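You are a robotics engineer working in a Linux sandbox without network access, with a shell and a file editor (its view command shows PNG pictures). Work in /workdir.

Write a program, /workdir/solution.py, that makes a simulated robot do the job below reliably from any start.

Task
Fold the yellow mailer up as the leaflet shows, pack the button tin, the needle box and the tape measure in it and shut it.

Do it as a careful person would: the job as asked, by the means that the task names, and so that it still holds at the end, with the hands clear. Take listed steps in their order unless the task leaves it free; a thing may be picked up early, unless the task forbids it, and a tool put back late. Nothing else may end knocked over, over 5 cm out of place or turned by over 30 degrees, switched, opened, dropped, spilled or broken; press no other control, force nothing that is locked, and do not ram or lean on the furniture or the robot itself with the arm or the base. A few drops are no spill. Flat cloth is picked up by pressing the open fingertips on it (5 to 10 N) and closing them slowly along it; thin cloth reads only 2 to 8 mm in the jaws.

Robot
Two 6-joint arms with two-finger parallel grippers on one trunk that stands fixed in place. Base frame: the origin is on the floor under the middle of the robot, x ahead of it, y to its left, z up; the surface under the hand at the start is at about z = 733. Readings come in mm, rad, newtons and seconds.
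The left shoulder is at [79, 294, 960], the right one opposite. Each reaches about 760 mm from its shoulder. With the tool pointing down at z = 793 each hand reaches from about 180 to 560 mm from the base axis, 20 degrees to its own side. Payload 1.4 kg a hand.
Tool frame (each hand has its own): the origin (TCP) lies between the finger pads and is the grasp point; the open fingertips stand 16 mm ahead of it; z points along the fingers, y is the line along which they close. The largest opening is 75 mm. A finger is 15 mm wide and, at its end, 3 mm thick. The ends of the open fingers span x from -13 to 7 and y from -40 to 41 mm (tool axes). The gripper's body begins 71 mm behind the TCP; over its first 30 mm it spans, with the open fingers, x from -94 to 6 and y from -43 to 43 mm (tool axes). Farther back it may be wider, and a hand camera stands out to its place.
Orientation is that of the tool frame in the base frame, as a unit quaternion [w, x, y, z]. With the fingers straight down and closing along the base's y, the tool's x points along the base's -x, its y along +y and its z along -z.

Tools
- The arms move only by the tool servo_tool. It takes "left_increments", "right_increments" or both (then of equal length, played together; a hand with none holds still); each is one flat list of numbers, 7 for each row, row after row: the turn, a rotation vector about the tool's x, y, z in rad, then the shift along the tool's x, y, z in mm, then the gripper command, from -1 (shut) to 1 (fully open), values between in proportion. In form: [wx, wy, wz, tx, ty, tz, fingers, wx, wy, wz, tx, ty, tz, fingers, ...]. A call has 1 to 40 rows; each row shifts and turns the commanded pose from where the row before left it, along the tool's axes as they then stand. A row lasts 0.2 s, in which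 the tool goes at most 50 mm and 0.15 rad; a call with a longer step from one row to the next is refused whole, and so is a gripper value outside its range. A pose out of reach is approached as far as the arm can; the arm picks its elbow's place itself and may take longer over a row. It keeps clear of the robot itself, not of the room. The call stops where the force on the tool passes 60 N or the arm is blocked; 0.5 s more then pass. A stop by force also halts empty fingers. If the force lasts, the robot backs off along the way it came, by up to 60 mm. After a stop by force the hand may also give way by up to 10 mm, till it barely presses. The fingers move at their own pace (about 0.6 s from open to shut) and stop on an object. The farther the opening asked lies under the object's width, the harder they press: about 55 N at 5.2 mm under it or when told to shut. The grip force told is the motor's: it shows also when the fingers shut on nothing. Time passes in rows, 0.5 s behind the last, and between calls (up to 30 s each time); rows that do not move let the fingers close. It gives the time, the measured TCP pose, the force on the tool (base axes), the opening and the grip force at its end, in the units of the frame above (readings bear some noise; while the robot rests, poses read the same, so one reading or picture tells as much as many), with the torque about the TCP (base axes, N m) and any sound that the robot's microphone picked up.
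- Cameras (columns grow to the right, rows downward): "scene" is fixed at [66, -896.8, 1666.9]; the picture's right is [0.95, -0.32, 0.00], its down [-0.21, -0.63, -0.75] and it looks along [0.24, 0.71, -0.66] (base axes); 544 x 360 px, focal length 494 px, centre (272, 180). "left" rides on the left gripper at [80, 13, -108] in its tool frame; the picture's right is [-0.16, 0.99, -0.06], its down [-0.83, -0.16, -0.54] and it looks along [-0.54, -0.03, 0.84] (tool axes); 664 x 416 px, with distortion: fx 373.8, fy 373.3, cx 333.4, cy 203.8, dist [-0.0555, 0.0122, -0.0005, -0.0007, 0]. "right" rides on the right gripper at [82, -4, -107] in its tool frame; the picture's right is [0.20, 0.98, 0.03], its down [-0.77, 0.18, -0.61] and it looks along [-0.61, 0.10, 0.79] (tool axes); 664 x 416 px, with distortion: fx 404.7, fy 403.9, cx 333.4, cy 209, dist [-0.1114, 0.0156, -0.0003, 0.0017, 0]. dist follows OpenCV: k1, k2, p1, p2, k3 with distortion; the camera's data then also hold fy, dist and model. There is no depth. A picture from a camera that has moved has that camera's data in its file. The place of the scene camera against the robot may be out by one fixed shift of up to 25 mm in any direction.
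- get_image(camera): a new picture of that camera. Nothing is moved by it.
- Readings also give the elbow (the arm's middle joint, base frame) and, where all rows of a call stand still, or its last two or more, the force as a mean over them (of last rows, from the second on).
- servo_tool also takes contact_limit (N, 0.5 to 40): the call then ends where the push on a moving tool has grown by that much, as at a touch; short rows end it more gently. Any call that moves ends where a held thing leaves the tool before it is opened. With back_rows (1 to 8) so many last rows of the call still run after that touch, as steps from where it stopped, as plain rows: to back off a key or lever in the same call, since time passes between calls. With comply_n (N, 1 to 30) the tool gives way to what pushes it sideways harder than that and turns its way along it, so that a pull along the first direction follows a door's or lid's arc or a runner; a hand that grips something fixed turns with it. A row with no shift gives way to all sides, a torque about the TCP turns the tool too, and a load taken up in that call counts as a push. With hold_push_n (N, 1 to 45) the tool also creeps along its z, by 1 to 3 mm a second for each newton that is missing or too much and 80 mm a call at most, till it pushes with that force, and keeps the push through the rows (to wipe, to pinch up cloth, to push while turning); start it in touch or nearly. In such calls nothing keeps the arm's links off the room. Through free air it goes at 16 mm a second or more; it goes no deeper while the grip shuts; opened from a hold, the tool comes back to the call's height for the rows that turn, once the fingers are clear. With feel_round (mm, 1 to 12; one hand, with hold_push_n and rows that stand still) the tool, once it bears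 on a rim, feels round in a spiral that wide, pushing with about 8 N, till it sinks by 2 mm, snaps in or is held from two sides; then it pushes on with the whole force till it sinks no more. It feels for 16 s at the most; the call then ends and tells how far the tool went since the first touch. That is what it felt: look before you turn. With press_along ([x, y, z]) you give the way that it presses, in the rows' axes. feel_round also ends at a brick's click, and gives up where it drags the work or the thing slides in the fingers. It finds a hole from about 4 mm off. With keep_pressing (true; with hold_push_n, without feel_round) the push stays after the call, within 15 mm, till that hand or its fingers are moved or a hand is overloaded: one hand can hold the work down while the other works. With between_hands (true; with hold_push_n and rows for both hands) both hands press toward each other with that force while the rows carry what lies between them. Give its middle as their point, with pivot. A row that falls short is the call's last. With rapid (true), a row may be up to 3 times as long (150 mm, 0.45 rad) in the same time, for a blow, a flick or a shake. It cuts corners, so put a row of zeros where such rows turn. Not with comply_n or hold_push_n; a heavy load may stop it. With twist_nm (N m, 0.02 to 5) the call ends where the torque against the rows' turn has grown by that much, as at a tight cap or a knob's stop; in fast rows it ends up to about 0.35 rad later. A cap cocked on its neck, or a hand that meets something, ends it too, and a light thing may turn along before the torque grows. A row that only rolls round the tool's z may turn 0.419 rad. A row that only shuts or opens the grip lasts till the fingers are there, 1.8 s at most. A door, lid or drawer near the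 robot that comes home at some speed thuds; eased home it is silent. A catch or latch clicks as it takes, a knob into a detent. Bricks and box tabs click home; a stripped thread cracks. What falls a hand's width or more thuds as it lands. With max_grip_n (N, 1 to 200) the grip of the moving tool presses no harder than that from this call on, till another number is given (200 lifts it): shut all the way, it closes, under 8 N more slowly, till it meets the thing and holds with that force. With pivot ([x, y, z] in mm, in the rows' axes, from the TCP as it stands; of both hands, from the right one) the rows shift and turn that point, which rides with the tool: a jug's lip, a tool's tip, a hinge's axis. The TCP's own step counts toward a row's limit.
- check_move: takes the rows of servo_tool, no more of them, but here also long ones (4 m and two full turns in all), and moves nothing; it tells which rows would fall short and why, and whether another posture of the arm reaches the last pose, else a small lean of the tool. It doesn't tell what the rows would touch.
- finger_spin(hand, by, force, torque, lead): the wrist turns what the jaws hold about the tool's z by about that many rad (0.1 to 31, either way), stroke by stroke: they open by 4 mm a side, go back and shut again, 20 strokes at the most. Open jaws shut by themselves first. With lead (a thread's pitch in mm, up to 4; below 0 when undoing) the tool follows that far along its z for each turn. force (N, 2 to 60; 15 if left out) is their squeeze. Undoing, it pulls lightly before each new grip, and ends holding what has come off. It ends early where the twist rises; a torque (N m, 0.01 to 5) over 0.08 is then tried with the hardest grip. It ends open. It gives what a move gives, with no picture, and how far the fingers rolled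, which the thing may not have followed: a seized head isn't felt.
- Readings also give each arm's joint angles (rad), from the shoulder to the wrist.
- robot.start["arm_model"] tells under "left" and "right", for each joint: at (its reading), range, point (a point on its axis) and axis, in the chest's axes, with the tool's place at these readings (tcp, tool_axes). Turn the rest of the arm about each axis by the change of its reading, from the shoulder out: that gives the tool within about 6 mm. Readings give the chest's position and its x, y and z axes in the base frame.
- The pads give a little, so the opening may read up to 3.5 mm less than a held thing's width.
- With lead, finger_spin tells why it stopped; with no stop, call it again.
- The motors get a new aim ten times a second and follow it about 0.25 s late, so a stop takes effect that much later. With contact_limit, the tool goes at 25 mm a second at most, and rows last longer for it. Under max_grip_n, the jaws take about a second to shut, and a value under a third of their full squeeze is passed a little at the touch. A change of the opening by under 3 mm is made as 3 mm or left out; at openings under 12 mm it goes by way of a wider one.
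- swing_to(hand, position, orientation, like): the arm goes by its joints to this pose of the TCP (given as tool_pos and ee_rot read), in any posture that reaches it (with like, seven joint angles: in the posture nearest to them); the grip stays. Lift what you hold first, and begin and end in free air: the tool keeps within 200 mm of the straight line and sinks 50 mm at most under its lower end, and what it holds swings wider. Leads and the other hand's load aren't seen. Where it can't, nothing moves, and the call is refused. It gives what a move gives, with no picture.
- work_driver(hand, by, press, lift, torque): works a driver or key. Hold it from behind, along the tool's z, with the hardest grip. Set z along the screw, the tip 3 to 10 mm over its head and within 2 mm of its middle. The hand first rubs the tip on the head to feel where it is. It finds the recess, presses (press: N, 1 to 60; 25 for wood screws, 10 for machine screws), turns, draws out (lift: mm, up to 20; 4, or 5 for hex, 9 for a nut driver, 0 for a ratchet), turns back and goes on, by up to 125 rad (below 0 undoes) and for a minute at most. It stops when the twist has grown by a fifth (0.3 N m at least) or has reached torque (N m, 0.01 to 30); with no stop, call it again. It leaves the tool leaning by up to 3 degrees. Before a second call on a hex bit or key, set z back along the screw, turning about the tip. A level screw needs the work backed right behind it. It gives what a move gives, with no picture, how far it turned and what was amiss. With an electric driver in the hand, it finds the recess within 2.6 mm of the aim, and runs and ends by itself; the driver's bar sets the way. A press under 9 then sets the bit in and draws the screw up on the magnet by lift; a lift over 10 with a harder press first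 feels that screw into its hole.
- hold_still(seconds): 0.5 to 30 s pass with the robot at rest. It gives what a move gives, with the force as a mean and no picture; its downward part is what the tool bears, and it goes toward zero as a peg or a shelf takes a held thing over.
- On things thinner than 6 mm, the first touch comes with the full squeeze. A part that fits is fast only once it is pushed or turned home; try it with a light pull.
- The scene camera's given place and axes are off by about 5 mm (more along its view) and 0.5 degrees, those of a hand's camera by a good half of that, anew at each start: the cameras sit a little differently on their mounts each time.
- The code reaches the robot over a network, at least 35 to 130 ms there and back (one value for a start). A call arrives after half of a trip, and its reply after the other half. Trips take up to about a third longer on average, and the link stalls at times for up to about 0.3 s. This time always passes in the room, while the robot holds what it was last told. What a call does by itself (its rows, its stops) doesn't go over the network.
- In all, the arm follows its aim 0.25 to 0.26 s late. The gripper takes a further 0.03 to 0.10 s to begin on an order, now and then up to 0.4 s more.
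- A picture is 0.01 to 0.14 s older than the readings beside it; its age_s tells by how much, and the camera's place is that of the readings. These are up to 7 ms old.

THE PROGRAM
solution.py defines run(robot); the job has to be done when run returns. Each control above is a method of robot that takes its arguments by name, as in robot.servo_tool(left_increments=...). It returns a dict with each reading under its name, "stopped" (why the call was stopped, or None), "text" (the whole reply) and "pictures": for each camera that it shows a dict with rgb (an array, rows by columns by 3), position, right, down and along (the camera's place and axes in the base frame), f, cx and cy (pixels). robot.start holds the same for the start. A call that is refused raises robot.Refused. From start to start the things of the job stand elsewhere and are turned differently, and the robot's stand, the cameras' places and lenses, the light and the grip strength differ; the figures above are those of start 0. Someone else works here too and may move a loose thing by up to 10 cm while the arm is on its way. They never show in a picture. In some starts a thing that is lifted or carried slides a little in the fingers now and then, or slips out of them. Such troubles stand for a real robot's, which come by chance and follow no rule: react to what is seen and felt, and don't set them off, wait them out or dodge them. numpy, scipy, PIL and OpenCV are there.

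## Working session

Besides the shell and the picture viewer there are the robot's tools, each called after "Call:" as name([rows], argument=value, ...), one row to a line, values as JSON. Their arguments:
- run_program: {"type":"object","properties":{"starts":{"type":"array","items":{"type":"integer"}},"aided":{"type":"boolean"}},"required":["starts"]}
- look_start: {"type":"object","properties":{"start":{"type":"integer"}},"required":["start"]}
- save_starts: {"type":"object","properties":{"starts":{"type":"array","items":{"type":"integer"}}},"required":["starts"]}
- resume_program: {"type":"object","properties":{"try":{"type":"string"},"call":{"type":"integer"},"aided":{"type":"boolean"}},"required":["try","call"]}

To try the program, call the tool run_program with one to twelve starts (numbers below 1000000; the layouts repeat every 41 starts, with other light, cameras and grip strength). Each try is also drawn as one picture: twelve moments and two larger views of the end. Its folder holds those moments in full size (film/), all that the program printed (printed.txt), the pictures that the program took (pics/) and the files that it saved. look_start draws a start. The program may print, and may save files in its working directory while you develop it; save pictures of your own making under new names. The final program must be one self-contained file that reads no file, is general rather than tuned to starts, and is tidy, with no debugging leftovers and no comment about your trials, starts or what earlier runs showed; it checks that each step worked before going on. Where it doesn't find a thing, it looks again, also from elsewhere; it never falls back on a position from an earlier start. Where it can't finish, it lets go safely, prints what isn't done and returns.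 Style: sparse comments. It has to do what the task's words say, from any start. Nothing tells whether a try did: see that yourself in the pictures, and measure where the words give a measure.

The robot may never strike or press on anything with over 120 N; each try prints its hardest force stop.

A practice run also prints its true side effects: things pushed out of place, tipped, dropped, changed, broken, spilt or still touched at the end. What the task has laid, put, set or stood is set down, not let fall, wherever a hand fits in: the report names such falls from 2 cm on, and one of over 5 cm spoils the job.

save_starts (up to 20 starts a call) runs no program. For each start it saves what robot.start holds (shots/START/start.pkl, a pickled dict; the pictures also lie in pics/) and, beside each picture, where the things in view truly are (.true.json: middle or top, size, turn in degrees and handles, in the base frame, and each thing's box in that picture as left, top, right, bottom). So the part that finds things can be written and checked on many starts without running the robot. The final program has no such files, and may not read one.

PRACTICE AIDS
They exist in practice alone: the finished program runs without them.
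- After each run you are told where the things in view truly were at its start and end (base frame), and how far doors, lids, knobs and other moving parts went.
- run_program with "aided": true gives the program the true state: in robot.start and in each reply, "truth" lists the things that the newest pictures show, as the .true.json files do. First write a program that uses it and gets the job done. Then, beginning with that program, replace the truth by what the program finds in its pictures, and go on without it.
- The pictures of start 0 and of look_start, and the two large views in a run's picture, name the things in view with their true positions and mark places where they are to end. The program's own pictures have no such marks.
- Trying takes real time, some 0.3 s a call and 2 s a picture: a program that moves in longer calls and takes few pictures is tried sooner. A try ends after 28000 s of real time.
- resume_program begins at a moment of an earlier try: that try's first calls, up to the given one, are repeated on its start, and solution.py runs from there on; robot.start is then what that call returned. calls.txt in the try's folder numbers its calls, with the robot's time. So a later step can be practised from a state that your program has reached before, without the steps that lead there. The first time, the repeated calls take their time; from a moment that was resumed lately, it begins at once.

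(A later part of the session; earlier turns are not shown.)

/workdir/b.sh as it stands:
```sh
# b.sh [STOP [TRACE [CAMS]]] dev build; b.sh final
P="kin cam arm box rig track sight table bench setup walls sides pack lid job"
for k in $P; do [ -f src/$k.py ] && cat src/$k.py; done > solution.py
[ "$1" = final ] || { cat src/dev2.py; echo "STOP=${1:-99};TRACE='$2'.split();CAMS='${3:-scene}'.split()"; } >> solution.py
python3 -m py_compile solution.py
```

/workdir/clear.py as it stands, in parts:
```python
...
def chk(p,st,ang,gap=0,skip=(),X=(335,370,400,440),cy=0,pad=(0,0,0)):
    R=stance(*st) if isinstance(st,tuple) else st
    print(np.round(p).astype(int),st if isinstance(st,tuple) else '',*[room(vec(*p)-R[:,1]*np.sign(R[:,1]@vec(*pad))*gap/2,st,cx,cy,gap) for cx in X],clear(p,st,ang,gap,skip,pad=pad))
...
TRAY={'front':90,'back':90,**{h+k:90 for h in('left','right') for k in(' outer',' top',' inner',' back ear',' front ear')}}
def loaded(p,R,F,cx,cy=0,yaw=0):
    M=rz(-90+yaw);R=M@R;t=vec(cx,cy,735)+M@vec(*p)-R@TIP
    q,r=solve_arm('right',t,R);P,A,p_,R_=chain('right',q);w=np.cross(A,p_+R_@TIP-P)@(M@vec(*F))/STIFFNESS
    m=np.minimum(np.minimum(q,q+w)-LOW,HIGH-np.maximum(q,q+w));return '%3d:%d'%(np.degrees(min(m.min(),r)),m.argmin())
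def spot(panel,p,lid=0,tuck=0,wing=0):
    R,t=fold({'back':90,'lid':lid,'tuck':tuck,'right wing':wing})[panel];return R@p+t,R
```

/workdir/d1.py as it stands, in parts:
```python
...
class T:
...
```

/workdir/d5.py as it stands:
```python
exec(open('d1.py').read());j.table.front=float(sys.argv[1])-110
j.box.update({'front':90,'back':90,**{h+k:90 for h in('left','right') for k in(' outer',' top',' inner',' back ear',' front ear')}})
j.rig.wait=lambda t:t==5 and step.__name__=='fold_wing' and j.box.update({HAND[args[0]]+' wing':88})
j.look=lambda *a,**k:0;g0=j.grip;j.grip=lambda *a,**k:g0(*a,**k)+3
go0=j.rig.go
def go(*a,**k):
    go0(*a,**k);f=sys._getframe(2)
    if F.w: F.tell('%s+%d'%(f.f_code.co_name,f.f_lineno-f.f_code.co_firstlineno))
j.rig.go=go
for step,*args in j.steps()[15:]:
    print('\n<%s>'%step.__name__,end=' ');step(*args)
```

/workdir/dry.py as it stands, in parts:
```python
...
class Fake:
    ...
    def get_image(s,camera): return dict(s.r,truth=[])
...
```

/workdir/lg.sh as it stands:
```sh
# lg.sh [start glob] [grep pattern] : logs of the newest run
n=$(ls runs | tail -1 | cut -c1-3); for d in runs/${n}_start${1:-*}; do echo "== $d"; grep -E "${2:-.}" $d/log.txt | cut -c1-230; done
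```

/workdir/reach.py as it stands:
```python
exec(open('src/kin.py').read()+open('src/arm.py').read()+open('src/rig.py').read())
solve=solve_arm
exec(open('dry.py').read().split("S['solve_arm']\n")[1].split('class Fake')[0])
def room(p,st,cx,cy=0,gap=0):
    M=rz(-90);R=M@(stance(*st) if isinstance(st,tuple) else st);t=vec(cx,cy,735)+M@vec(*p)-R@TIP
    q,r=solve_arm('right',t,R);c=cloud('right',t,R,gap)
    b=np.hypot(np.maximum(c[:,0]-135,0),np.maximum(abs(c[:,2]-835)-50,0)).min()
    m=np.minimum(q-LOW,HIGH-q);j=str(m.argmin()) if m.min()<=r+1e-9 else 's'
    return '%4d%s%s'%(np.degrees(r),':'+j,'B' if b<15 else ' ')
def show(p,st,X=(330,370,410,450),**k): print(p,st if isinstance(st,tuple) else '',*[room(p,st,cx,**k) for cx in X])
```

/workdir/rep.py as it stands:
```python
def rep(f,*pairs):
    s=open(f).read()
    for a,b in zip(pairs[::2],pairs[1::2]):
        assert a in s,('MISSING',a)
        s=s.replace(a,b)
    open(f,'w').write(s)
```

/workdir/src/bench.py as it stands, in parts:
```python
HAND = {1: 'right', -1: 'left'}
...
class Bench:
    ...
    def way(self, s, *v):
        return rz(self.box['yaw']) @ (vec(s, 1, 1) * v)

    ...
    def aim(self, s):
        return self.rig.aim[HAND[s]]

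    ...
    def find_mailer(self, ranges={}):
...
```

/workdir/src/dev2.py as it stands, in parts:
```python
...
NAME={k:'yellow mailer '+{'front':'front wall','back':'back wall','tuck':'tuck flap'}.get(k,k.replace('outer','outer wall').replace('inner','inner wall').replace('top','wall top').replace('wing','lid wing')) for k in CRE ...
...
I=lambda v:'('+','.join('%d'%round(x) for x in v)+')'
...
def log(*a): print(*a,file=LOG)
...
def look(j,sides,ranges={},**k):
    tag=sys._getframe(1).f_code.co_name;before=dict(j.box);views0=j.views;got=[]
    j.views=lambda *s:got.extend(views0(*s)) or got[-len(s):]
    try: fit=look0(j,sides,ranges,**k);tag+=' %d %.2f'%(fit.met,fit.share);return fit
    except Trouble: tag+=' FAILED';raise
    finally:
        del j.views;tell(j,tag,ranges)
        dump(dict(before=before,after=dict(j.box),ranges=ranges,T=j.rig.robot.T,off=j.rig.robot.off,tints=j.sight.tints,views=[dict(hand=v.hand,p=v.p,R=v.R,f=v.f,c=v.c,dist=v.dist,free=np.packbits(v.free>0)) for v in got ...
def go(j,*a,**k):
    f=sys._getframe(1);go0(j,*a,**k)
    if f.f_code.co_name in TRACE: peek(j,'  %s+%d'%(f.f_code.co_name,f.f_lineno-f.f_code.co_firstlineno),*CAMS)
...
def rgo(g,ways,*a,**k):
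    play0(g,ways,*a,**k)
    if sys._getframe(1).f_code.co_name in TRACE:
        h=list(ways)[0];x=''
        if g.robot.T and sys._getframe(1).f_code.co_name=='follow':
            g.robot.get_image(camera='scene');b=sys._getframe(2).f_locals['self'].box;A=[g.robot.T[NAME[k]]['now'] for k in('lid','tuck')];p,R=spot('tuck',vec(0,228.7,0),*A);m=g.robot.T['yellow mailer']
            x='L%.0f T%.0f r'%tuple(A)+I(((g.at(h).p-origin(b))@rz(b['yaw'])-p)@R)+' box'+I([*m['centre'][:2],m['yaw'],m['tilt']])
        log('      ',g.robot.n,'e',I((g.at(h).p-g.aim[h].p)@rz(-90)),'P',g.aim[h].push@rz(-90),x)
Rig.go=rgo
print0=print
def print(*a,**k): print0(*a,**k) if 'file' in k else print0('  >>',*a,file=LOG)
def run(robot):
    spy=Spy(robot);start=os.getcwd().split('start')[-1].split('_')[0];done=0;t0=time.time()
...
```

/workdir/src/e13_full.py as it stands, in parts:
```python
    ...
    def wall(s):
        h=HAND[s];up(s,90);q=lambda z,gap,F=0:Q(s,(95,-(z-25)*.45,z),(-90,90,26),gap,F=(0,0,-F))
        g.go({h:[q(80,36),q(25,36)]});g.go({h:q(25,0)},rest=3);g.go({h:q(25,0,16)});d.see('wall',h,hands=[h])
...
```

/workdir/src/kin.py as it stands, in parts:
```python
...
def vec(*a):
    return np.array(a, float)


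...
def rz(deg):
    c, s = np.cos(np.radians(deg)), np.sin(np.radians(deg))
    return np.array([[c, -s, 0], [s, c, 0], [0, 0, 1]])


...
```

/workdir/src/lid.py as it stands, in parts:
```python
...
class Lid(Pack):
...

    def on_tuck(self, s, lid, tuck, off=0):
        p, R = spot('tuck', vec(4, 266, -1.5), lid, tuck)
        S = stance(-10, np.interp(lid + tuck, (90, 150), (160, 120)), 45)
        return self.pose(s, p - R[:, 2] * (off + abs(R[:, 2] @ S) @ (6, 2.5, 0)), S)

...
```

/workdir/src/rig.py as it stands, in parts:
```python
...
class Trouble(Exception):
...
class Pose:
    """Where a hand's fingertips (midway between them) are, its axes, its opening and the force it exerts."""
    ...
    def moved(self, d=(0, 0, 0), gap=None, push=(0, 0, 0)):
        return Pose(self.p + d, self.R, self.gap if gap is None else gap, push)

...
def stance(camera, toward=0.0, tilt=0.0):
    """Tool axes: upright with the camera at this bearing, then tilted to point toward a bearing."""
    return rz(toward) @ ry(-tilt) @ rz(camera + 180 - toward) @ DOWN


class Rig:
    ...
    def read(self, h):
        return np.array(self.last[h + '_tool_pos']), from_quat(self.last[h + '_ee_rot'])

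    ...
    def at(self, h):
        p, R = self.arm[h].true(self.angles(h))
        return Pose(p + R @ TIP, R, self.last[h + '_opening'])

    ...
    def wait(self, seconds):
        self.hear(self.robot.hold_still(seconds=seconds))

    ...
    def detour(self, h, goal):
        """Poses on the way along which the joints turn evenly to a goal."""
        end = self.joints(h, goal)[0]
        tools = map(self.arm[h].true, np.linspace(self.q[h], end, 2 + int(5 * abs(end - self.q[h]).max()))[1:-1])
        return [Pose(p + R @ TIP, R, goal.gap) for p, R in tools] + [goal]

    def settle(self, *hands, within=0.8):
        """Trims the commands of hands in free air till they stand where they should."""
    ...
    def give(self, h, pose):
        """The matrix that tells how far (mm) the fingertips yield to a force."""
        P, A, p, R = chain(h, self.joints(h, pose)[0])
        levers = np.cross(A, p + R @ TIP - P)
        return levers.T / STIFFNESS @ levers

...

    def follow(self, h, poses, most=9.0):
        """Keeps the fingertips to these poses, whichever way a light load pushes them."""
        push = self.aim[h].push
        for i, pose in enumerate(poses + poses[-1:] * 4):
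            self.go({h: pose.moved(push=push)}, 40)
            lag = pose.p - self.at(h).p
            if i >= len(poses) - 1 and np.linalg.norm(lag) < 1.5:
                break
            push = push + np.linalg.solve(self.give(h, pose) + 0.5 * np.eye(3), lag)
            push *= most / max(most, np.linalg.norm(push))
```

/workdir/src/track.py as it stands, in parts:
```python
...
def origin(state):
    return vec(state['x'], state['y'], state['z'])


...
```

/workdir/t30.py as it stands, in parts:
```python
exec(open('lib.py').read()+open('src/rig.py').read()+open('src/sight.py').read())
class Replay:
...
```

```bash
cd /workdir && cat clear.py; cat src/arm.py | sed -n 28,58p; cat d1.py; sed -n 1,60p dry.py
```

```text
exec(open('reach.py').read()+open('src/box.py').read())
from scipy.spatial import cKDTree
np.set_printoptions(precision=1,suppress=True,linewidth=200)
PTS={}
for k,(_,_,_,o) in PANELS.items():
    c=o[:,:2].astype('f4');g=[(x,y,0) for x in np.arange(c[:,0].min(),c[:,0].max(),4) for y in np.arange(c[:,1].min(),c[:,1].max(),4) if cv2.pointPolygonTest(c,(float(x),float(y)),False)>0]
    g+=[a+(b-a)*t for a,b in zip(o,np.roll(o,1,0)) for t in np.linspace(0,1,int(np.linalg.norm(a-b)/2)+2)]
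    PTS[k]=np.array(g)
def bx(X,lo,hi):
    d=np.maximum(vec(*lo)-X,X-vec(*hi));return np.linalg.norm(np.maximum(d,0),axis=1)+np.minimum(d.max(1),0)
def sdf(X,gap):
    x,y,z=X.T;y=abs(y)-gap/2
    t=np.interp(-z,[-16,5,50,71],[2.5,7,25,25]);xb=np.interp(-z,[-16,32,48],[-6,-50,-92])
    d=np.stack([z-16,-71-z,x-6,(xb-x)*.72,-y,(y-t)*.95],1)
    f=np.linalg.norm(np.maximum(d,0),axis=1)+np.minimum(d.max(1),0)
    return dict(fin=f,body=bx(X,(-94,-43,-101),(6,43,-71)),wrist=bx(X,(-76,-32,-200),(-12,32,-100)),cam=bx(X,(0,-15,-135),(101,15,-107)))
def clear(p,st,ang,gap=0,skip=(),lim=8,pad=(0,0,0)):
    R=stance(*st) if isinstance(st,tuple) else st;t=vec(*p)-R[:,1]*np.sign(R[:,1]@vec(*pad))*gap/2-R@TIP;o={}
    for k,(A,b) in fold(ang).items():
        X=(PTS[k]@A.T+b-t)@R
        if k in skip: X=X[X[:,2]<0]
        if len(X):
          for n,d in sdf(X,gap).items():
            if d.min()-1.5<lim:o[k+'/'+n]=round(d.min()-1.5)
    M=rz(-90);c=cloud('right',vec(400,0,735)+M@t,M@R,gap);c=c[((c-vec(400,0,735)-M@t)@M@R)[:,2]<-10]
    if c[:,2].min()-735<lim:o['table']=round(c[:,2].min()-735)
    return o
def cs(a): return np.cos(np.radians(a)),np.sin(np.radians(a))
def chk(p,st,ang,gap=0,skip=(),X=(335,370,400,440),cy=0,pad=(0,0,0)):
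    R=stance(*st) if isinstance(st,tuple) else st
    print(np.round(p).astype(int),st if isinstance(st,tuple) else '',*[room(vec(*p)-R[:,1]*np.sign(R[:,1]@vec(*pad))*gap/2,st,cx,cy,gap) for cx in X],clear(p,st,ang,gap,skip,pad=pad))
def body(p,st,F,cx,cy=0):
    M=rz(-90);R=M@stance(*st);t=vec(cx,cy,735)+M@vec(*p)-R@TIP
    q,r=solve_arm('right',t,R);P,A,p_,R_=chain('right',q);w=np.cross(A,p_+R_@TIP-P)@(M@vec(*F))/STIFFNESS
    t,R=chain('right',q+w)[2:];c=cloud('right',t,R,0)
    return '%4d/%-3d'%(np.hypot(np.maximum(c[:,0]-135,0),np.maximum(abs(c[:,2]-835)-50,0)).min(),np.degrees(min(r,solve_arm('right',t,R)[1])))
def cmd(s,p,st,F,gap=0,cx=437,cy=0):
    h='right' if s>0 else 'left';m=vec(s,1,1);M=rz(-90);R=M@(m[:,None]*(stance(*st) if isinstance(st,tuple) else st)*vec(1,s,1));t=vec(cx,cy,735)+M@(m*p)-R@TIP
    q,r=solve_arm(h,t,R);P,A,p_,R_=chain(h,q);w=np.cross(A,p_+R_@TIP-P)@(M@(m*F))/STIFFNESS
    t2,R2=chain(h,q+w)[2:];c=cloud(h,t2,R2,gap)
    return c,cloud(h,t,R,gap),(c-t2)@R2,min(r,solve_arm(h,t2,R2)[1]),np.hypot(np.maximum(c[:,0]-135,0),np.maximum(abs(c[:,2]-835)-50,0)).min()
def pair(a,b,**k):
    A,B=cmd(-1,*a,**k),cmd(1,*b,**k);d,i=cKDTree(A[0]).query(B[0]);j=d.argmin()
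    print(a,b[1],'cc %d'%d[j],A[2][i[j]].round(),B[2][j].round(),'aa %d'%cKDTree(A[1]).query(B[1])[0].min(),'room %d %d body %d %d'%(np.degrees(A[3]),np.degrees(B[3]),A[4],B[4]))
def motor_sdf(h,q,X):
    P,A,p,R=chain(h,q);z=A[4]*SIDE[h];d=(X-P[4])@z;r=np.linalg.norm(X-P[4]-np.outer(d,z),axis=1)
    e=np.c_[r-31,d-86,-45-d];return np.minimum(np.linalg.norm(np.maximum(e,0),axis=1)+np.minimum(e.max(1),0),np.linalg.norm(X-P[3],axis=1)-42)
def cardpts(ang,only=None): return np.concatenate([PTS[k]@A.T+b for k,(A,b) in fold(ang).items() if only is None or k in only])
def motor(p,st,X,cx=405,cy=0):
    M=rz(-90);R=M@(stance(*st) if isinstance(st,tuple) else st);o=vec(cx,cy,735)
    return motor_sdf('right',solve_arm('right',o+M@vec(*p)-R@TIP,R)[0],X@M.T+o).min()-1.5
def hand(p,st,X,gap):
    R=stance(*st) if isinstance(st,tuple) else st;return min(d.min() for d in sdf((X-vec(*p)+R@TIP)@R,gap).values())-1.5
TRAY={'front':90,'back':90,**{h+k:90 for h in('left','right') for k in(' outer',' top',' inner',' back ear',' front ear')}}
def loaded(p,R,F,cx,cy=0,yaw=0):
    M=rz(-90+yaw);R=M@R;t=vec(cx,cy,735)+M@vec(*p)-R@TIP
    q,r=solve_arm('right',t,R);P,A,p_,R_=chain('right',q);w=np.cross(A,p_+R_@TIP-P)@(M@vec(*F))/STIFFNESS
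    m=np.minimum(np.minimum(q,q+w)-LOW,HIGH-np.maximum(q,q+w));return '%3d:%d'%(np.degrees(min(m.min(),r)),m.argmin())
def spot(panel,p,lid=0,tuck=0,wing=0):
    R,t=fold({'back':90,'lid':lid,'tuck':tuck,'right wing':wing})[panel];return R@p+t,R
        e = self.errors if errors is None else errors
        terms = self.terms(q) if terms is None else terms
        P, _, p, R = chain(self.hand, q + np.radians((e[:18].reshape(3, 6) * terms).sum(0)))
        p = p + (e[18:21] / vec(264, FORE, 74)) @ (P[2:5] - P[1:4]) + R @ e[27:30]
        B = turn(np.radians(e[24:27]))
        return B @ (p - vec(400, 0, 750)) + vec(400, 0, 750) + e[21:24], B @ R

    def joints(self, p, R):
        """The readings at which the tool truly has this pose, and the room to the limits."""
        a, A = p, R
        for _ in range(3):
            b, B = self.true(solve_arm(self.hand, a, A)[0])
            a, A = a + p - b, R @ B.T @ A
        return solve_arm(self.hand, a, A)

    def camera(self, q, mount, errors=None, terms=None):
        e = self.errors if errors is None else errors
        p, R = self.true(q, e, terms)
        return p + R @ (mount[0] + e[30:33]), R @ turn(np.radians(e[33:])) @ mount[1]

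    def solids(self, q, gap):
        """Corners of convex solids around the fingers, the hand, its camera and the links."""
        p, R = self.true(q)
        finger = np.array([(x, gap / 2 + y, z) for z, back, thick in ((16, -6, 3), (-32, -50, 20), (-58, -92, 27))
                           for x in (6, back) for y in (0, thick)])
        cube = np.array([(x, y, z) for x in (-1, 1) for y in (-1, 1) for z in (-1, 1)])
        parts = [finger, finger * (1, -1, 1), cube * (50, 70, 20) + (-44, 0, -79), cube * 15 + (88, 0, -122)]
        P = chain(self.hand, q)[0]
        ends = [*P[1:5], p + R @ vec(-44, 0, -110)]
        ball = np.r_[np.eye(3), -np.eye(3), cube / 3 ** 0.5]
        return [part @ R.T + p for part in parts] + [np.r_[a + 48 * ball, b + 44 * ball] for a, b in zip(ends, ends[1:])]
exec(open('t26.py').read().split('if __name')[0].replace('exec(open(\'lib.py\').read());','import glob;'))
class T:
    def depth(s,p): return p[...,0]-150
    def room(s,p): return 300
j.table=T();j.park(1,-1);F.w={}
# dry.py [start]: runs solution.py on an ideal robot, reports reach and clearances
import sys,pickle,numpy as np,runpy
from scipy.spatial import cKDTree
from scipy.spatial.transform import Rotation as Rot
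S={};exec(open('solution.py').read().split('import pickle')[0],S);chain,solve=S['chain'],S['solve_arm']
def cloud(h,p,R,gap):
    L=[]
    for z in np.arange(16,-60,-5.):
        t=np.interp(-z,[-16,5,50],[2.5,7,25]);xb=np.interp(-z,[-16,32,48],[-6,-50,-92])
        for x in np.linspace(xb,6,6):
            for s in(1,-1): L+=[(x,s*gap/2,z),(x,s*(gap/2+t),z)]
    L+=[(x,y,z) for x in np.linspace(-94,6,8) for y in np.linspace(-43,43,7) for z in(-71,-86)]
    L+=[(-44+32*np.cos(a),32*np.sin(a),z) for a in np.arange(0,6.28,.4) for z in range(-100,-200,-12)]
    L+=[(88+x,y,-120+z) for x in(-13,13) for y in(-13,13) for z in(-13,13)]+[(x,0,-130) for x in range(0,80,10)]
    P=chain(h,solve(h,p,R)[0])[0];u=np.random.RandomState(0).randn(60,3);u*=38/np.linalg.norm(u,axis=1)[:,None]
    z=chain(h,solve(h,p,R)[0])[1][4]*(1 if h=='left' else -1);v=u-np.outer(u@z,z);v*=31/np.linalg.norm(v,axis=1)[:,None]
    return np.r_[np.array(L)@R.T+p,P[3]+u,(P[3]+P[4])/2+u,P[4]+86*z+v[:30],P[4]+60*z+v[30:],[P[4]+86*z]]
class Fake:
    class Refused(Exception): pass
    def __init__(s,n):
        s.start=pickle.load(open(f'shots/{n}/start.pkl','rb'));s.r=dict(s.start,text='t:',stopped=None);s.w={};s.C={};s.todo={'left':[],'right':[]}
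        for h in s.todo: s.C[h]=[cloud(h,np.array(s.r[h+'_tool_pos']),S['from_quat'](s.r[h+'_ee_rot']),75)]*2
    def servo_tool(s,**k):
        def low(n,v,lim):
            if v<lim: s.w[n]=round(float(min(v,s.w.get(n,1e9))),2 if lim<1 else None)
        rows={h:np.reshape(k[h+'_increments'],(-1,7)) for h in('left','right') if h+'_increments' in k}
        for i in range(len(next(iter(rows.values())))):
            for h in rows:
                r=rows[h][i];low('step',50-np.linalg.norm(r[3:6]),0);low('turn',.15-np.linalg.norm(r[:3]),0);gap=(r[6]+1)*37.5
                (p,R),qa=s.todo[h].pop(0);a,A=chain(h,qa)[2:]
                b,B=chain(h,qa+(solve(h,p,R)[0]-qa)*S['FLEX']/(1+S['FLEX']))[2:];q=Rot.from_matrix(B).as_quat()
                s.r.update({h+'_tool_pos':list(b),h+'_ee_rot':[q[3],*q[:3]],h+'_opening':gap})
                low(h[0]+'room',solve(h,p,R)[1],.08);s.C[h]=c,_=cloud(h,p,R,gap),cloud(h,a,A,gap)
                low(h[0]+'body',np.hypot(np.maximum(c[:,0]-135,0),np.maximum(abs(c[:,2]-835)-50,0)).min(),18)
            D=lambda a,b:cKDTree(a).query(b)[0].min()
            low('cc',D(s.C['left'][0],s.C['right'][0]),35)
            for h in rows: low('ca',D(s.C[h][0],s.C['left' if h=='right' else 'right'][1]),15)
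        return dict(s.r)
    def tell(s,tag):
        print(tag,s.w or '',end='; ');s.w={}
    def hold_still(s,**k): return dict(s.r)
    def get_image(s,camera): return dict(s.r,truth=[])
F=Fake(37);Rig=S['Rig'];cmd=Rig.command;row=Rig.row;QS={'left':[],'right':[]}
def command(g,h,pose):
    o=cmd(g,h,pose);QS[h].append((o.p,o.R,g.q[h]));return o
def row2(g,h,pose):
    r=row(g,h,pose);F.todo[h].append((g.sent[h],min(QS[h][-200:],key=lambda k:np.linalg.norm(k[0]-pose.p)+100*np.linalg.norm(k[1]-pose.R))[2]));return r
Rig.row,Rig.command=row2,command
j=S['Job'](F);j.box.update(z=735,x=float(sys.argv[1]));globals().update({k:v for k,v in S.items() if k not in globals()})
j.views=lambda *s:(F.w and F.tell(sys._getframe(1).f_code.co_name)) or []
exec(sys.argv[2] if len(sys.argv)>2 else open('drysteps.py').read());F.tell('end');print()
```

```bash
cd /workdir
cat > t50.py <<'E'
exec(open('clear.py').read())
def ag(panel,p,S,L,T,off=0):
    p,R=spot(panel,vec(*p),L,T);return p-R[:,2]*(off+abs(R[:,2]@S)@(6,2.5,0)),R[:,2]
W={**TRAY,'left wing':88,'right wing':88}
for st in ((-90,187,47),(-90,187,55),(-75,190,52)):
  for L,T,off in((0,57,25),(0,57,0),(20,88,0),(58,112,0),(91,90,0)):
    p,n=ag('lid',(28,184,-1.5),stance(*st),L,T,off);chk(p,st,{**W,'lid':L,'tuck':T},skip=('lid',),X=(385,405,430));print('     ',[loaded(p,stance(*st),n*(6 if L<90 else 16),x) for x in(385,430)])
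E
python3 t50.py
```

```text
[ 28  92 126] (-90, 187, 47)   24:s    13:s    -1:s  {}
      [' 24:3', ' -1:3']
[ 28  67 126] (-90, 187, 47)   38:s    27:s    13:s  {'lid/fin': 2, 'tuck/fin': 5, 'right wing/fin': 5}
      [' 34:3', ' 13:3']
[ 28  42 125] (-90, 187, 47)   42:4    41:s    26:s  {'lid/fin': 4}
      [' 40:3', ' 26:3']
[28  3 99] (-90, 187, 47)   42:4    42:4    42:4  {}
      [' 42:4', ' 42:4']
[ 28 -11  59] (-90, 187, 47)   42:4    42:4    42:4  {}
      [' 42:4', ' 42:4']
[ 28  92 126] (-90, 187, 55)   28:s    16:s     2:s  {}
      [' 28:4', '  2:3']
[ 28  67 126] (-90, 187, 55)   33:4    31:s    16:s  {'lid/fin': 2, 'tuck/fin': 6, 'right wing/fin': 5}
      [' 32:4', ' 16:3']
[ 28  42 125] (-90, 187, 55)   34:4    33:4    30:s  {'lid/fin': 4}
      [' 33:4', ' 30:4']
[28  3 99] (-90, 187, 55)   34:4    34:4    34:4  {'lid/fin': 8}
      [' 34:4', ' 34:4']
[ 28 -11  60] (-90, 187, 55)   34:4    34:4    34:4  {'lid/fin': 6}
      [' 34:4', ' 34:4']
[ 28  92 126] (-75, 190, 52)   19:s     7:s    -6:s  {}
      [' 19:3', ' -6:3']
[ 28  67 126] (-75, 190, 52)   33:s    21:s     7:s  {'lid/fin': 2, 'tuck/fin': 4}
      [' 31:3', '  7:3']
[ 28  42 125] (-75, 190, 52)   36:4    36:s    22:s  {'lid/fin': 6}
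      [' 36:4', ' 22:3']
[28  3 99] (-75, 190, 52)   36:4    36:4    36:4  {}
      [' 36:4', ' 36:4']
[ 28 -11  59] (-75, 190, 52)   37:4    36:4    36:4  {}
      [' 37:4', ' 36:4']
```

```bash
cd /workdir && python3 - <<'E'
from rep import rep
s=open('src/rig.py').read();i=s.index('    def follow(')
open('src/rig.py','w').write(s[:i]+'''    def follow(self, steps, most=10.0):
        """Keeps the fingertips to the poses of each step, whichever way a light load pushes them."""
        push = {h: self.aim[h].push for h in steps[0]}
        for i, poses in enumerate(steps + steps[-1:] * 4):
            self.go({h: pose.moved(push=push[h]) for h, pose in poses.items()}, 40)
            lag = {h: pose.p - self.at(h).p for h, pose in poses.items()}
            if i >= len(steps) - 1 and max(map(np.linalg.norm, lag.values())) < 1.8:
                break
            for h, pose in poses.items():
                push[h] = push[h] + np.linalg.solve(self.give(h, pose) + 0.5 * np.eye(3), lag[h])
                push[h] *= most / max(most, np.linalg.norm(push[h]))
''')
s=open('src/lid.py').read();i=s.index('    def on_tuck(')
open('src/lid.py','w').write(s[:i]+'''    def against(self, s, panel, angles, off=0, force=0):
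        """The shut fingertips on the outside of the lid or of the tuck."""
        if panel == 'lid':
            point, axes = vec(28, 184, -1.5), stance(-90, 187, 49)
        else:
            point, axes = vec(4, 261, -1.5), stance(-10, np.interp(sum(angles), (90, 150), (160, 120)), 45)
        p, R = spot(panel, point, *angles)
        return self.pose(s, p - R[:, 2] * (off + abs(R[:, 2] @ axes) @ (6, 2.5, 0)), axes, push=force * R[:, 2])

    def flaps(self):
        self.look(HAND, {'lid': (-2, 96), 'tuck': (35, 130)})
        return vec(self.box['lid'], self.box['tuck'])

    def meet(self, s, panel):
        angles = self.box['lid'], self.box['tuck']
        near = self.against(s, panel, angles, 18)
        self.go({s: [*self.rig.detour(HAND[s], near.moved(self.way(s, 120, 0, 15))), near]})
        self.go({s: self.against(s, panel, angles, 4)}, 60)
        self.rig.settle(HAND[s])

    def drive(self, panels, goal, slack):
        """Takes lid and tuck to these angles; each hand pushes on the panel named for it."""
        for _ in range(4):
            start = self.aimed
            self.aimed = np.array([goal + self.trim * (1, 0), goal + self.trim * (0, 1)])
            steps = np.linspace(start, self.aimed, 2 + int(abs((self.aimed - start) / (3, 5)).max()))[1:]
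            self.rig.follow([{HAND[s]: self.against(s, panel, step[int(panel == 'tuck')]) for s, panel in panels.items()}
                             for step in steps])
            self.box.update(lid=goal[0], tuck=goal[1])
            miss = goal - self.flaps()
            if (abs(miss) > (14, 25)).any():
                break
            self.trim = self.trim + 0.7 * miss * (len(panels) - 1)
            if (abs(miss) < slack).all():
                return
        raise Trouble('lid and tuck do not follow the fingertips')

    def tuck_in(self, s):
        """This hand lowers the lid while the other steers the tuck behind the front wall."""
        lid, tuck = self.box['lid'], self.box['tuck']
        self.aimed, self.trim = np.array([(lid, tuck)] * 2), np.zeros(2)
        self.meet(-s, 'tuck')
        self.drive({-s: 'tuck'}, vec(lid + 7, tuck + 12), (7, 14))
        self.meet(s, 'lid')
        for goal, slack in (((lid + 16, 88), (5, 12)), ((55, 97), (4, 9)), ((59, 113), (3, 5)), ((72, 111), (3, 8))):
            self.drive({s: 'lid', -s: 'tuck'}, vec(*goal), slack)
        self.go({-s: self.at(-s).moved(gap=0)}, 30, rest=1)
        self.go({-s: self.aim(-s).moved(-35 * self.aim(-s).R[:, 2])}, 40)

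    def press_lid(self, s):
        self.rig.follow([{HAND[s]: self.against(s, 'lid', (lid, 90))} for lid in range(76, 91, 3)], 16)
        self.go({s: self.against(s, 'lid', (90, 90), force=18)})
        self.rig.wait(8)
        self.go({s: [self.against(s, 'lid', (90, 90), off) for off in (0, 50)]}, 50)

    def shut(self, s):
        flaps = {'lid': (-2, 96), 'tuck': (0, 110)}
        self.find_mailer(flaps)
        self.tuck_in(s)
        self.press_lid(s)
        self.box.update(lid=90, tuck=90)
        self.find_mailer(flaps)
''')
s=open('src/dev2.py').read();i=s.index("        h=list(ways)[0];x=''");k=s.index('Rig.go=rgo')
open('src/dev2.py','w').write(s[:i]+'''        x=''
        if g.robot.T and sys._getframe(1).f_code.co_name=='follow':
            g.nf=getattr(g,'nf',0)+1
            if g.nf%3: return
            h=list(ways)[-1];g.robot.get_image(camera='scene');b=sys._getframe(2).f_locals['self'].box;A=[g.robot.T[NAME[k]]['now'] for k in('lid','tuck')];p,R=spot('tuck',vec(0,228.7,0),*A);m=g.robot.T['yellow mailer']
            x='L%.0f T%.0f r'%tuple(A)+I((((g.at(h).p-origin(b))@rz(b['yaw'])-p)@R)[1:])+I([*m['centre'][:2],m['yaw'],m['tilt']])
        log('   ',g.robot.n,*['e'+I((g.at(h).p-g.aim[h].p)@rz(-90))+'P'+I(g.aim[h].push@rz(-90)) for h in ways],x)
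'''+s[k:])
rep('d5.py',"j.look=lambda *a,**k:0;","j.look=lambda *a,**k:0;")
E
sh b.sh 99 "follow press_lid" "left scene"; for x in 385 425; do echo; echo X $x; python3 dry.py $x "$(cat d5.py)" 2>&1 | tail -2 | cut -c1-1500; done
```

```text
X 385
<crease_tuck> 
<shut> end ; 

X 425
<crease_tuck> 
<shut> end ; 
```

Call:
resume_program(try="086_start7", call=803, aided=true)

```text
start 7: the program ran to its end; ended at 1281 s after 25 calls; force stops 0; side effects: mk box flap is still touched; picture: runs/088_start7/film.png
truly, at the start (base frame, mm): yellow mailer middle [553.0, -67.0, 728.0], turned 76.0 degrees; button tin middle [671.0, -401.0, 738.0], turned -22.0 degrees; yellow mailer inside top [549.0, -66.0, 729.0], turned 76.0 degrees; needle box middle [584.0, 292.0, 736.0], turned -95.0 degrees; tape measure middle [413.0, 263.0, 736.0], turned -35.0 degrees; yellow mailer right lid wing middle [411.0, 79.0, 728.0], turned to 0.0 degrees (shut 90.0, open 0.0); yellow mailer tuck flap middle [308.0, -5.0, 728.0], turned to -0.0 degrees (shut 90.0, open 0.0); yellow mailer lid middle [386.0, -25.0, 728.0], turned to -0.0 degrees (shut 90.0, open 0.0); yellow mailer right back ear middle [500.0, 71.0, 728.0], turned to 0.0 degrees (shut 90.0, open 0.0); yellow mailer back wall middle [469.0, -46.0, 728.0], turned to -0.0 degrees (shut 90.0, open 0.0); yellow mailer left lid wing middle [359.0, -128.0, 728.0], turned to 0.0 degrees (shut 90.0, open 0.0); yellow mailer right wall top middle [591.0, 85.0, 728.0], turned to 0.0 degrees (shut 90.0, open 0.0); yellow mailer right outer wall middle [584.0, 55.0, 728.0], turned to -0.0 degrees (shut 90.0, open 0.0); yellow mailer right inner wall middle [599.0, 115.0, 728.0], turned to 0.0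 degrees (shut 90.0, open 0.0); yellow mailer left inner wall middle [507.0, -248.0, 728.0], turned to 0.0 degrees (shut 90.0, open 0.0); yellow mailer left back ear middle [441.0, -163.0, 728.0], turned to 0.0 degrees (shut 90.0, open 0.0)
truly, at the end (base frame, mm): yellow mailer middle [415.0, -7.0, 728.0], turned -86.0 degrees; button tin middle [450.0, -49.0, 741.0], turned 97.0 degrees; yellow mailer inside top [419.0, -7.0, 729.0], turned -86.0 degrees; needle box middle [414.0, 3.0, 739.0], turned 3.0 degrees; tape measure middle [443.0, 48.0, 739.0], turned -113.0 degrees; yellow mailer tuck flap middle [440.0, -6.0, 907.0], turned to 59.5 degrees (shut 90.0, open 0.0); yellow mailer lid middle [467.0, -4.0, 840.0], turned to 5.6 degrees (shut 90.0, open 0.0); yellow mailer left lid wing middle [442.0, 83.0, 839.0], turned to 86.8 degrees (shut 90.0, open 0.0); yellow mailer right lid wing middle [453.0, -93.0, 839.0], turned to 88.0 degrees (shut 90.0, open 0.0); yellow mailer right wall top middle [421.0, -102.0, 783.0], turned to 92.2 degrees (shut 90.0, open 0.0); yellow mailer right front ear middle [388.0, -104.0, 754.0], turned to 89.5 degrees (shut 90.0, open 0.0); yellow mailer left wall top middle [409.0, 88.0, 783.0], turned to 94.0 degrees (shut 90.0, open 0.0); yellow mailer right outer wall middle [421.0, -105.0, 756.0], turned to 89.5 degrees (shut 90.0, open 0.0); yellow mailer back wall middle [473.0, -3.0, 756.0], turned to 90.3 degrees (shut 90.0, open 0.0); yellow mailer right inner wall middle [420.0, -98.0, 756.0], turned to 87.0 degrees (shut 90.0, open 0.0); yellow mailer left inner wall middle [409.0, 84.0, 755.0], turned to 85.3 degrees (shut 90.0, open 0.0)
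truly, parts that move: yellow mailer right lid wing turns from 90 (shut) to 0 (open) degrees: 0 at the start, 0 to 88 on the way, 88 at the end; yellow mailer tuck flap turns from 90 (shut) to 0 (open) degrees: -0 at the start, -0 to 59.5 on the way, 59.5 at the end; yellow mailer lid turns from 90 (shut) to 0 (open) degrees: -0 at the start, -0.6 to 5.6 on the way, 5.6 at the end; yellow mailer right back ear turns from 90 (shut) to 0 (open) degrees: 0 at the start, 0 to 0 on the way, 0 at the end; yellow mailer back wall turns from 90 (shut) to 0 (open) degrees: -0 at the start, -0 to 90.3 on the way, 90.3 at the end; yellow mailer left lid wing turns from 90 (shut) to 0 (open) degrees: 0 at the start, 0 to 86.8 on the way, 86.8 at the end; yellow mailer right wall top turns from 90 (shut) to 0 (open) degrees: 0 at the start, 0 to 92.2 on the way, 92.2 at the end; yellow mailer right outer wall turns from 90 (shut) to 0 (open) degrees: -0 at the start, -0 to 89.5 on the way, 89.5 at the end
```

```bash
cd /workdir && sh lg.sh | head -70
```

```text
== runs/088_start7
resumed /workdir/ck2/7_341.7_170.2_893.6_340.8_-176.4_894.9_1256.7.pkl [ 341.7  170.2  893.6  340.9 -176.6  894.9 1256.7]
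 807 1258s find_mailer 895 0.82: lid=-1~-2 tuck=57~55 box(408,-5,-86) err(2,-1,-1)
    817 e(2,2,4)P(1,0,0) L5 T57 r(33,-6)(415,-7,-86,0)
    821 e(1,-1,2)P(0,0,-1) L6 T59 r(33,-5)(415,-7,-86,0)
 825 1277s flaps 620 0.81: lid=6~5 tuck=60~59 box(406,-3,-86) err(1,1,-1) l e(0,0,2) P(0,0,-2) g0
^^^^^^^^^^^^^^^^^^^^^^^^^^^^^^^^^^^^^^^^^^^^^^^^^^^^^^^^^^^^^^^
  File "solution.py", line 1782, in rgo
    play0(g,ways,*a,**k)
    ~~~~~^^^^^^^^^^^^^^^
  File "solution.py", line 404, in go
    self.play({h: p[1:] + p[-1:] * rest for h, p in paths.items()}, **options)
    ~~~~~~~~~^^^^^^^^^^^^^^^^^^^^^^^^^^^^^^^^^^^^^^^^^^^^^^^^^^^^^^^^^^^^^^^^^
  File "solution.py", line 378, in play
    orders = {h: [self.command(h, pose) for pose in path] for h, path in paths.items()}
                  ~~~~~~~~~~~~^^^^^^^^^
  File "solution.py", line 327, in command
    raise Trouble('the %s hand cannot reach %s' % (h, pose.p.round()))
<run_path>.Trouble: the right hand cannot reach [ 487. -142.  875.]
 828 1277s end: box(406,-3,-86) err(1,1,-1)
real 35s
```

```bash
cd /workdir && python3 - <<'E'
from rep import rep
rep('src/lid.py',"""        near = self.against(s, panel, angles, 18)
        self.go({s: [*self.rig.detour(HAND[s], near.moved(self.way(s, 120, 0, 15))), near]})
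""","""        near = self.against(s, panel, angles, 16)
        beside = Pose(near.p + self.way(s, 115, 0, 10), rz(-22 * s * (panel == 'lid')) @ near.R)
        self.go({s: [*self.rig.detour(HAND[s], beside), near]})
""")
E
sh b.sh 99 "follow press_lid" "left scene"; for x in 385 425; do for y in -84 -96; do python3 dry.py $x "$(sed "s/^j.rig.go=go/j.rig.go=go;j.box['yaw']=$y;j.box['y']=-10;j.flaps=lambda:(j.box.update(lid=j.box['lid']-2.5) or vec(j.box['lid'],j.box['tuck']))/" d5.py)" 2>&1 | tail -4 | tr '\n' ' '| cut -c1-700; echo; done; done
```

```text
<fold_wing>  <fold_wing>  <crease_tuck>  <shut> end ;  

<fold_wing>  <fold_wing>  <crease_tuck>  <shut> end ;  

  File "/workdir/dry.py", line 45, in command     o=cmd(g,h,pose);QS[h].append((o.p,o.R,g.q[h]));return o   File "<string>", line 327, in command Trouble: the right hand cannot reach [505. -30. 863.] 

<fold_wing>  <fold_wing>  <crease_tuck>  <shut> end ;  
```

```bash
cd /workdir && python3 - <<'E'
from rep import rep
rep('src/lid.py',"""        near = self.against(s, panel, angles, 16)
        beside = Pose(near.p + self.way(s, 115, 0, 10), rz(-22 * s * (panel == 'lid')) @ near.R)
        self.go({s: [*self.rig.detour(HAND[s], beside), near]})
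""","""        beside, near = (self.against(s, panel, angles, 16, out) for out in (115, 0))
        self.go({s: [*self.rig.detour(HAND[s], beside), near]})
""","angles, off=0, force=0):","angles, off=0, out=0, force=0):",
"vec(28, 184, -1.5), stance(-90, 187, 49)","vec(28 + out, 184, -1.5), stance(-90, 185 - off / 2 - out / 8, 49)",
"vec(4, 261, -1.5)","vec(4 + out, 261, -1.5)")
E
sh b.sh 99 "follow press_lid" "left scene"; for x in 385 430; do for y in -84 -96; do python3 dry.py $x "$(sed "s/^j.rig.go=go/j.rig.go=go;j.box['yaw']=$y;j.box['y']=-10;j.flaps=lambda:(j.box.update(lid=j.box['lid']-2.5) or vec(j.box['lid'],j.box['tuck']))/" d5.py)" 2>&1 | tail -4 | tr '\n' ' '| cut -c1-700; echo; done; done
```

```text
<fold_wing>  <fold_wing>  <crease_tuck>  <shut> end ;  

<fold_wing>  <fold_wing>  <crease_tuck>  <shut> end ;  

<fold_wing>  <fold_wing>  <crease_tuck>  <shut> end ;  

<fold_wing>  <fold_wing>  <crease_tuck>  <shut> end ;  
```

Call:
resume_program(try="086_start7", call=803, aided=true)

```text
start 7: the program ran to its end; ended at 1340 s after 95 calls; force stops 0; side effects: mk box lid is still touched; mk box flap is still touched; picture: runs/089_start7/film.png
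truly, at the start (base frame, mm): yellow mailer middle [553.0, -67.0, 728.0], turned 76.0 degrees; button tin middle [671.0, -401.0, 738.0], turned -22.0 degrees; yellow mailer inside top [549.0, -66.0, 729.0], turned 76.0 degrees; needle box middle [584.0, 292.0, 736.0], turned -95.0 degrees; tape measure middle [413.0, 263.0, 736.0], turned -35.0 degrees; yellow mailer right lid wing middle [411.0, 79.0, 728.0], turned to 0.0 degrees (shut 90.0, open 0.0); yellow mailer tuck flap middle [308.0, -5.0, 728.0], turned to -0.0 degrees (shut 90.0, open 0.0); yellow mailer lid middle [386.0, -25.0, 728.0], turned to -0.0 degrees (shut 90.0, open 0.0); yellow mailer right back ear middle [500.0, 71.0, 728.0], turned to 0.0 degrees (shut 90.0, open 0.0); yellow mailer back wall middle [469.0, -46.0, 728.0], turned to -0.0 degrees (shut 90.0, open 0.0); yellow mailer left lid wing middle [359.0, -128.0, 728.0], turned to 0.0 degrees (shut 90.0, open 0.0); yellow mailer right wall top middle [591.0, 85.0, 728.0], turned to 0.0 degrees (shut 90.0, open 0.0); yellow mailer right outer wall middle [584.0, 55.0, 728.0], turned to -0.0 degrees (shut 90.0, open 0.0); yellow mailer right inner wall middle [599.0, 115.0, 728.0], turned to 0.0 degrees (shut 90.0, open 0.0); yellow mailer left inner wall middle [507.0, -248.0, 728.0], turned to 0.0 degrees (shut 90.0, open 0.0); yellow mailer left back ear middle [441.0, -163.0, 728.0], turned to 0.0 degrees (shut 90.0, open 0.0)
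truly, at the end (base frame, mm): yellow mailer middle [459.0, -6.0, 728.0], turned -93.0 degrees; button tin middle [484.0, -55.0, 741.0], turned 89.0 degrees; needle box middle [451.0, 4.0, 739.0], turned -3.0 degrees; tape measure middle [486.0, 49.0, 739.0], turned -119.0 degrees; yellow mailer tuck flap middle [401.0, -4.0, 811.0], turned to 84.2 degrees (shut 90.0, open 0.0); yellow mailer lid middle [465.0, -7.0, 807.0], turned to 63.5 degrees (shut 90.0, open 0.0); yellow mailer front wall middle [400.0, -4.0, 755.0], turned to 89.6 degrees (shut 90.0, open 0.0); yellow mailer right lid wing middle [451.0, -94.0, 790.0], turned to 88.0 degrees (shut 90.0, open 0.0); yellow mailer right wall top middle [455.0, -101.0, 783.0], turned to 92.2 degrees (shut 90.0, open 0.0); yellow mailer right inner wall middle [455.0, -98.0, 756.0], turned to 87.1 degrees (shut 90.0, open 0.0); yellow mailer right front ear middle [422.0, -100.0, 754.0], turned to 89.5 degrees (shut 90.0, open 0.0); yellow mailer right outer wall middle [455.0, -105.0, 756.0], turned to 89.5 degrees (shut 90.0, open 0.0); yellow mailer left lid wing middle [459.0, 81.0, 790.0], turned to 88.0 degrees (shut 90.0, open 0.0); yellow mailer back wall middle [518.0, -9.0, 756.0], turned to 91.2 degrees (shut 90.0, open 0.0); yellow mailer left wall top middle [464.0, 89.0, 783.0], turned to 93.9 degrees (shut 90.0, open 0.0); yellow mailer left outer wall middle [464.0, 92.0, 756.0], turned to 89.5 degrees (shut 90.0, open 0.0)
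truly, parts that move: yellow mailer right lid wing turns from 90 (shut) to 0 (open) degrees: 0 at the start, 0 to 88.1 on the way, 88 at the end; yellow mailer tuck flap turns from 90 (shut) to 0 (open) degrees: -0 at the start, -0 to 93.4 on the way, 84.2 at the end; yellow mailer lid turns from 90 (shut) to 0 (open) degrees: -0 at the start, -0.6 to 63.8 on the way, 63.5 at the end; yellow mailer right back ear turns from 90 (shut) to 0 (open) degrees: 0 at the start, 0 to 89.5 on the way, 89.5 at the end; yellow mailer back wall turns from 90 (shut) to 0 (open) degrees: -0 at the start, -0 to 91.4 on the way, 91.2 at the end; yellow mailer left lid wing turns from 90 (shut) to 0 (open) degrees: 0 at the start, 0 to 88.1 on the way, 88 at the end; yellow mailer right wall top turns from 90 (shut) to 0 (open) degrees: 0 at the start, 0 to 92.2 on the way, 92.2 at the end; yellow mailer right outer wall turns from 90 (shut) to 0 (open) degrees: -0 at the start, -0 to 89.5 on the way, 89.5 at the end
```

```bash
cd /workdir && sh lg.sh | head -70
```

```text
== runs/089_start7
resumed /workdir/ck2/7_341.7_170.2_893.6_340.8_-176.4_894.9_1256.7.pkl [ 341.7  170.2  893.6  340.9 -176.6  894.9 1256.7]
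 807 1258s find_mailer 895 0.82: lid=-1~-2 tuck=57~55 box(408,-5,-86) err(2,-1,-1)
    817 e(3,1,4)P(1,0,-1) L5 T58 r(34,-6)(415,-7,-86,0)
    821 e(-1,1,2)P(0,0,-2) L6 T59 r(31,-5)(415,-7,-86,0)
 825 1277s flaps 615 0.80: lid=6~5 tuck=60~59 box(406,-3,-86) err(0,1,-1) l e(0,0,2) P(1,0,-2) g0
    833 e(-1,-2,-4)P(0,-1,0) e(0,3,3)P(0,0,-2) L9 T67 r(30,-5)(415,-7,-86,0)
    837 e(-1,-1,0)P(1,0,1) e(2,1,3)P(0,0,-3) L12 T86 r(35,-6)(415,-7,-86,0)
    841 e(-1,-1,0)P(1,0,1) e(2,-1,1)P(0,0,-3) L13 T87 r(36,-5)(415,-7,-86,0)
 845 1295s flaps 314 0.81: lid=13~15 tuck=87~87 box(402,-4,-86) err(-3,0,-1) r e(-1,1,2) P(1,0,1) g0 l e(0,0,1) P(0,0,-4) g0
    848 e(1,0,1)P(1,0,1) e(0,-1,0)P(-1,0,-3) L19 T88 r(35,-5)(415,-7,-86,0)
    852 e(0,0,1)P(1,0,0) e(0,-3,-2)P(0,1,-4) L29 T90 r(35,-4)(415,-7,-86,0)
    856 e(1,-1,-1)P(0,0,0) e(-2,-2,-3)P(0,2,-4) L38 T91 r(34,-2)(415,-7,-86,0)
    860 e(-2,0,0)P(0,0,0) e(-1,0,-1)P(1,3,-4) L46 T92 r(35,-1)(415,-7,-86,0)
    864 e(0,-1,1)P(1,0,1) e(-2,0,-3)P(1,2,-3) L55 T93 r(35,0)(415,-7,-86,0)
    868 e(0,0,0)P(0,0,0) e(-2,-1,-2)P(1,1,-1) L56 T91 r(34,1)(415,-7,-86,0)
 872 1314s flaps 370 0.79: lid=55~54 tuck=91~95 box(407,-3,-86) err(2,1,-1) r e(0,0,0) P(0,0,0) g0 l e(-2,-1,-2) P(1,1,0) g0
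    875 e(0,1,1)P(0,-1,0) e(7,-3,3)P(1,2,-2) L56 T91 r(34,2)(422,-9,-86,0)
    879 e(-1,-1,0)P(1,-1,0) e(0,-1,-3)P(-1,3,-2) L62 T90 r(29,10)(431,-6,-88,0)
    883 e(-1,-1,1)P(1,-1,-1) e(-2,1,-1)P(-1,2,0) L62 T87 r(25,12)(433,-6,-88,0)
 886 1324s flaps 411 0.84: lid=62~61 tuck=87~90 box(425,-2,-87) err(1,1,0) r e(-1,-1,1) P(1,-1,-1) g0 l e(-2,1,-1) P(-1,2,0) g0
    890 e(1,0,-1)P(1,-1,-1) e(-3,0,-1)P(1,4,-2) L63 T85 r(21,17)(456,-6,-92,0)
 895 1333s flaps 369 0.84: lid=64~63 tuck=84~86 box(452,-2,-92) err(2,1,0) r e(1,0,-1) P(0,-1,0) g0 l e(-1,1,-1) P(1,3,-1) g0
Traceback (most recent call last):
  File "solution.py", line 1804, in run
    name=step.__name__;j.perform(step,*args) if hasattr(j,'perform') else step(*args)
                                                                          ~~~~^^^^^^^
  File "solution.py", line 1699, in shut
    self.tuck_in(s)
    ~~~~~~~~~~~~^^^
  File "solution.py", line 1686, in tuck_in
    self.drive({s: 'lid', -s: 'tuck'}, vec(*goal), slack)
    ~~~~~~~~~~^^^^^^^^^^^^^^^^^^^^^^^^^^^^^^^^^^^^^^^^^^^
  File "solution.py", line 1676, in drive
    raise Trouble('lid and tuck do not follow the fingertips')
<run_path>.Trouble: lid and tuck do not follow the fingertips
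 898 1333s end: box(452,-2,-92) err(2,1,0) r e(1,0,-1) P(0,-1,0) g0 l e(-1,1,-1) P(1,3,-1) g0
real 168s
```

```bash
cd /workdir
python3 - <<'E'
s=open('src/lid.py').read();i=s.index('    def against(')
open('src/lid.py','w').write(s[:i]+'''    def flaps(self):
        return vec(self.box['lid'], self.box['tuck'])

    def against(self, s, panel, angles, off=0, out=0, force=0, r=70):
        """The shut fingertips on the outside of the lid or of the tuck."""
        if panel == 'lid':
            point, axes = vec(28 + out, 114 + r, -1.5), stance(-90, 185 - off / 2 - out / 8, 49)
        else:
            point, axes = vec(4 + out, 262, -1.5), stance(-10, np.interp(sum(angles), (90, 150), (160, 120)), 45)
        p, R = spot(panel, point, *angles)
        return self.pose(s, p - R[:, 2] * (off + abs(R[:, 2] @ axes) @ (6, 2.5, 0)), axes, push=force * R[:, 2])

    def meet(self, s, panel):
        beside, near = (self.against(s, panel, self.flaps(), 16, out) for out in (115, 0))
        self.go({s: [*self.rig.detour(HAND[s], beside), near]})
        self.go({s: self.against(s, panel, self.flaps(), 4)}, 60)
        self.rig.settle(HAND[s])

    def swing_flaps(self, panels, goal, shift=0):
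        """Takes lid and tuck to these angles; each hand pushes on the panel named for it."""
        steps = np.linspace(self.flaps(), goal, 2 + int(abs((goal - self.flaps()) / (3, 5)).max()))[1:]
        self.rig.follow([{HAND[s]: self.against(s, panel, angles).moved(shift) for s, panel in panels.items()}
                         for angles in steps])
        self.box.update(lid=goal[0], tuck=goal[1])

    def drive(self, s, goal, slack):
        for _ in range(4):
            shift = self.at(s).p - self.against(s, 'tuck', self.flaps()).p
            if np.linalg.norm(shift) > 20:
                break
            self.swing_flaps({s: 'tuck'}, goal, shift)
            self.look(HAND, FLAPS)
            if (abs(goal - self.flaps()) < slack).all():
                return
        raise Trouble('the tuck does not follow the fingertips')

    def tuck_in(self, s):
        """The other hand steers the tuck behind the front wall; this one helps the lid down and holds the mailer."""
        def heel(force=0, off=0, r=20):
            return self.against(s, 'lid', self.flaps(), off, -20, force, r)

        lid, tuck = self.flaps()
        self.meet(-s, 'tuck')
        self.swing_flaps({-s: 'tuck'}, (lid + 7, tuck + 12))
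        self.meet(s, 'lid')
        for goal in ((lid + 15, 90), (52, 93)):
            self.swing_flaps({s: 'lid', -s: 'tuck'}, goal)
        self.go({s: [heel(0, 14, 70), heel(0, 8)]}, 60)
        self.rig.settle(HAND[s])
        self.look(HAND, FLAPS)
        for force, goal, slack in ((5, (55, 104), (5, 9)), (8, (59, 114), (3.5, 5)), (9, (72, 112), (3, 9))):
            self.go({s: heel(force)}, 30)
            self.drive(-s, goal, slack)
        self.go({s: heel(12)}, 30)
        self.go({-s: self.at(-s).moved(gap=0)}, 30, rest=1)
        self.go({-s: self.aim(-s).moved(-35 * self.aim(-s).R[:, 2])}, 40)

    def press_lid(self, s):
        def top(y, z, force=0):
            return self.pose(s, (20, y, z), (-10, 150, 36), push=(0, 0, -force))

        self.go({s: [top(-85, 115), top(-40, 115)]})
        self.go({s: [top(-40, 80, 2), top(-40, 62, 4), top(-40, 60, 12)]}, 40, rest=3)
        self.go({-s: [self.aim(-s).moved(), self.aim(-s).moved(self.way(-s, 100, 0, 60))]})
        self.rig.wait(6)
        self.go({s: [top(-40, 62), top(-40, 110)]}, 60)

    def shut(self, s):
        self.find_mailer(FLAPS)
        self.tuck_in(s)
        self.press_lid(-s)
        self.box.update(lid=90, tuck=90)
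        self.find_mailer(FLAPS)
''')
from rep import rep
rep('src/lid.py',"\n\ndef spot(","\n\nFLAPS = {'lid': (-2, 96), 'tuck': (30, 130)}\n\n\ndef spot(")
E
sh b.sh 99 "follow press_lid" "scene"; for x in 385 430; do for y in -84 -96; do python3 dry.py $x "$(sed "s/^j.rig.go=go/j.rig.go=go;j.box['yaw']=$y;j.box['y']=-10/" d5.py)" 2>&1 | tail -4 | tr '\n' ' '| cut -c1-700; echo; done; done
```

```text
<fold_wing>  <fold_wing>  <crease_tuck>  <shut> end ;  

<fold_wing>  <fold_wing>  <crease_tuck>  <shut> end ;  

<fold_wing>  <fold_wing>  <crease_tuck>  <shut> end ;  

<fold_wing>  <fold_wing>  <crease_tuck>  <shut> end ;  
```

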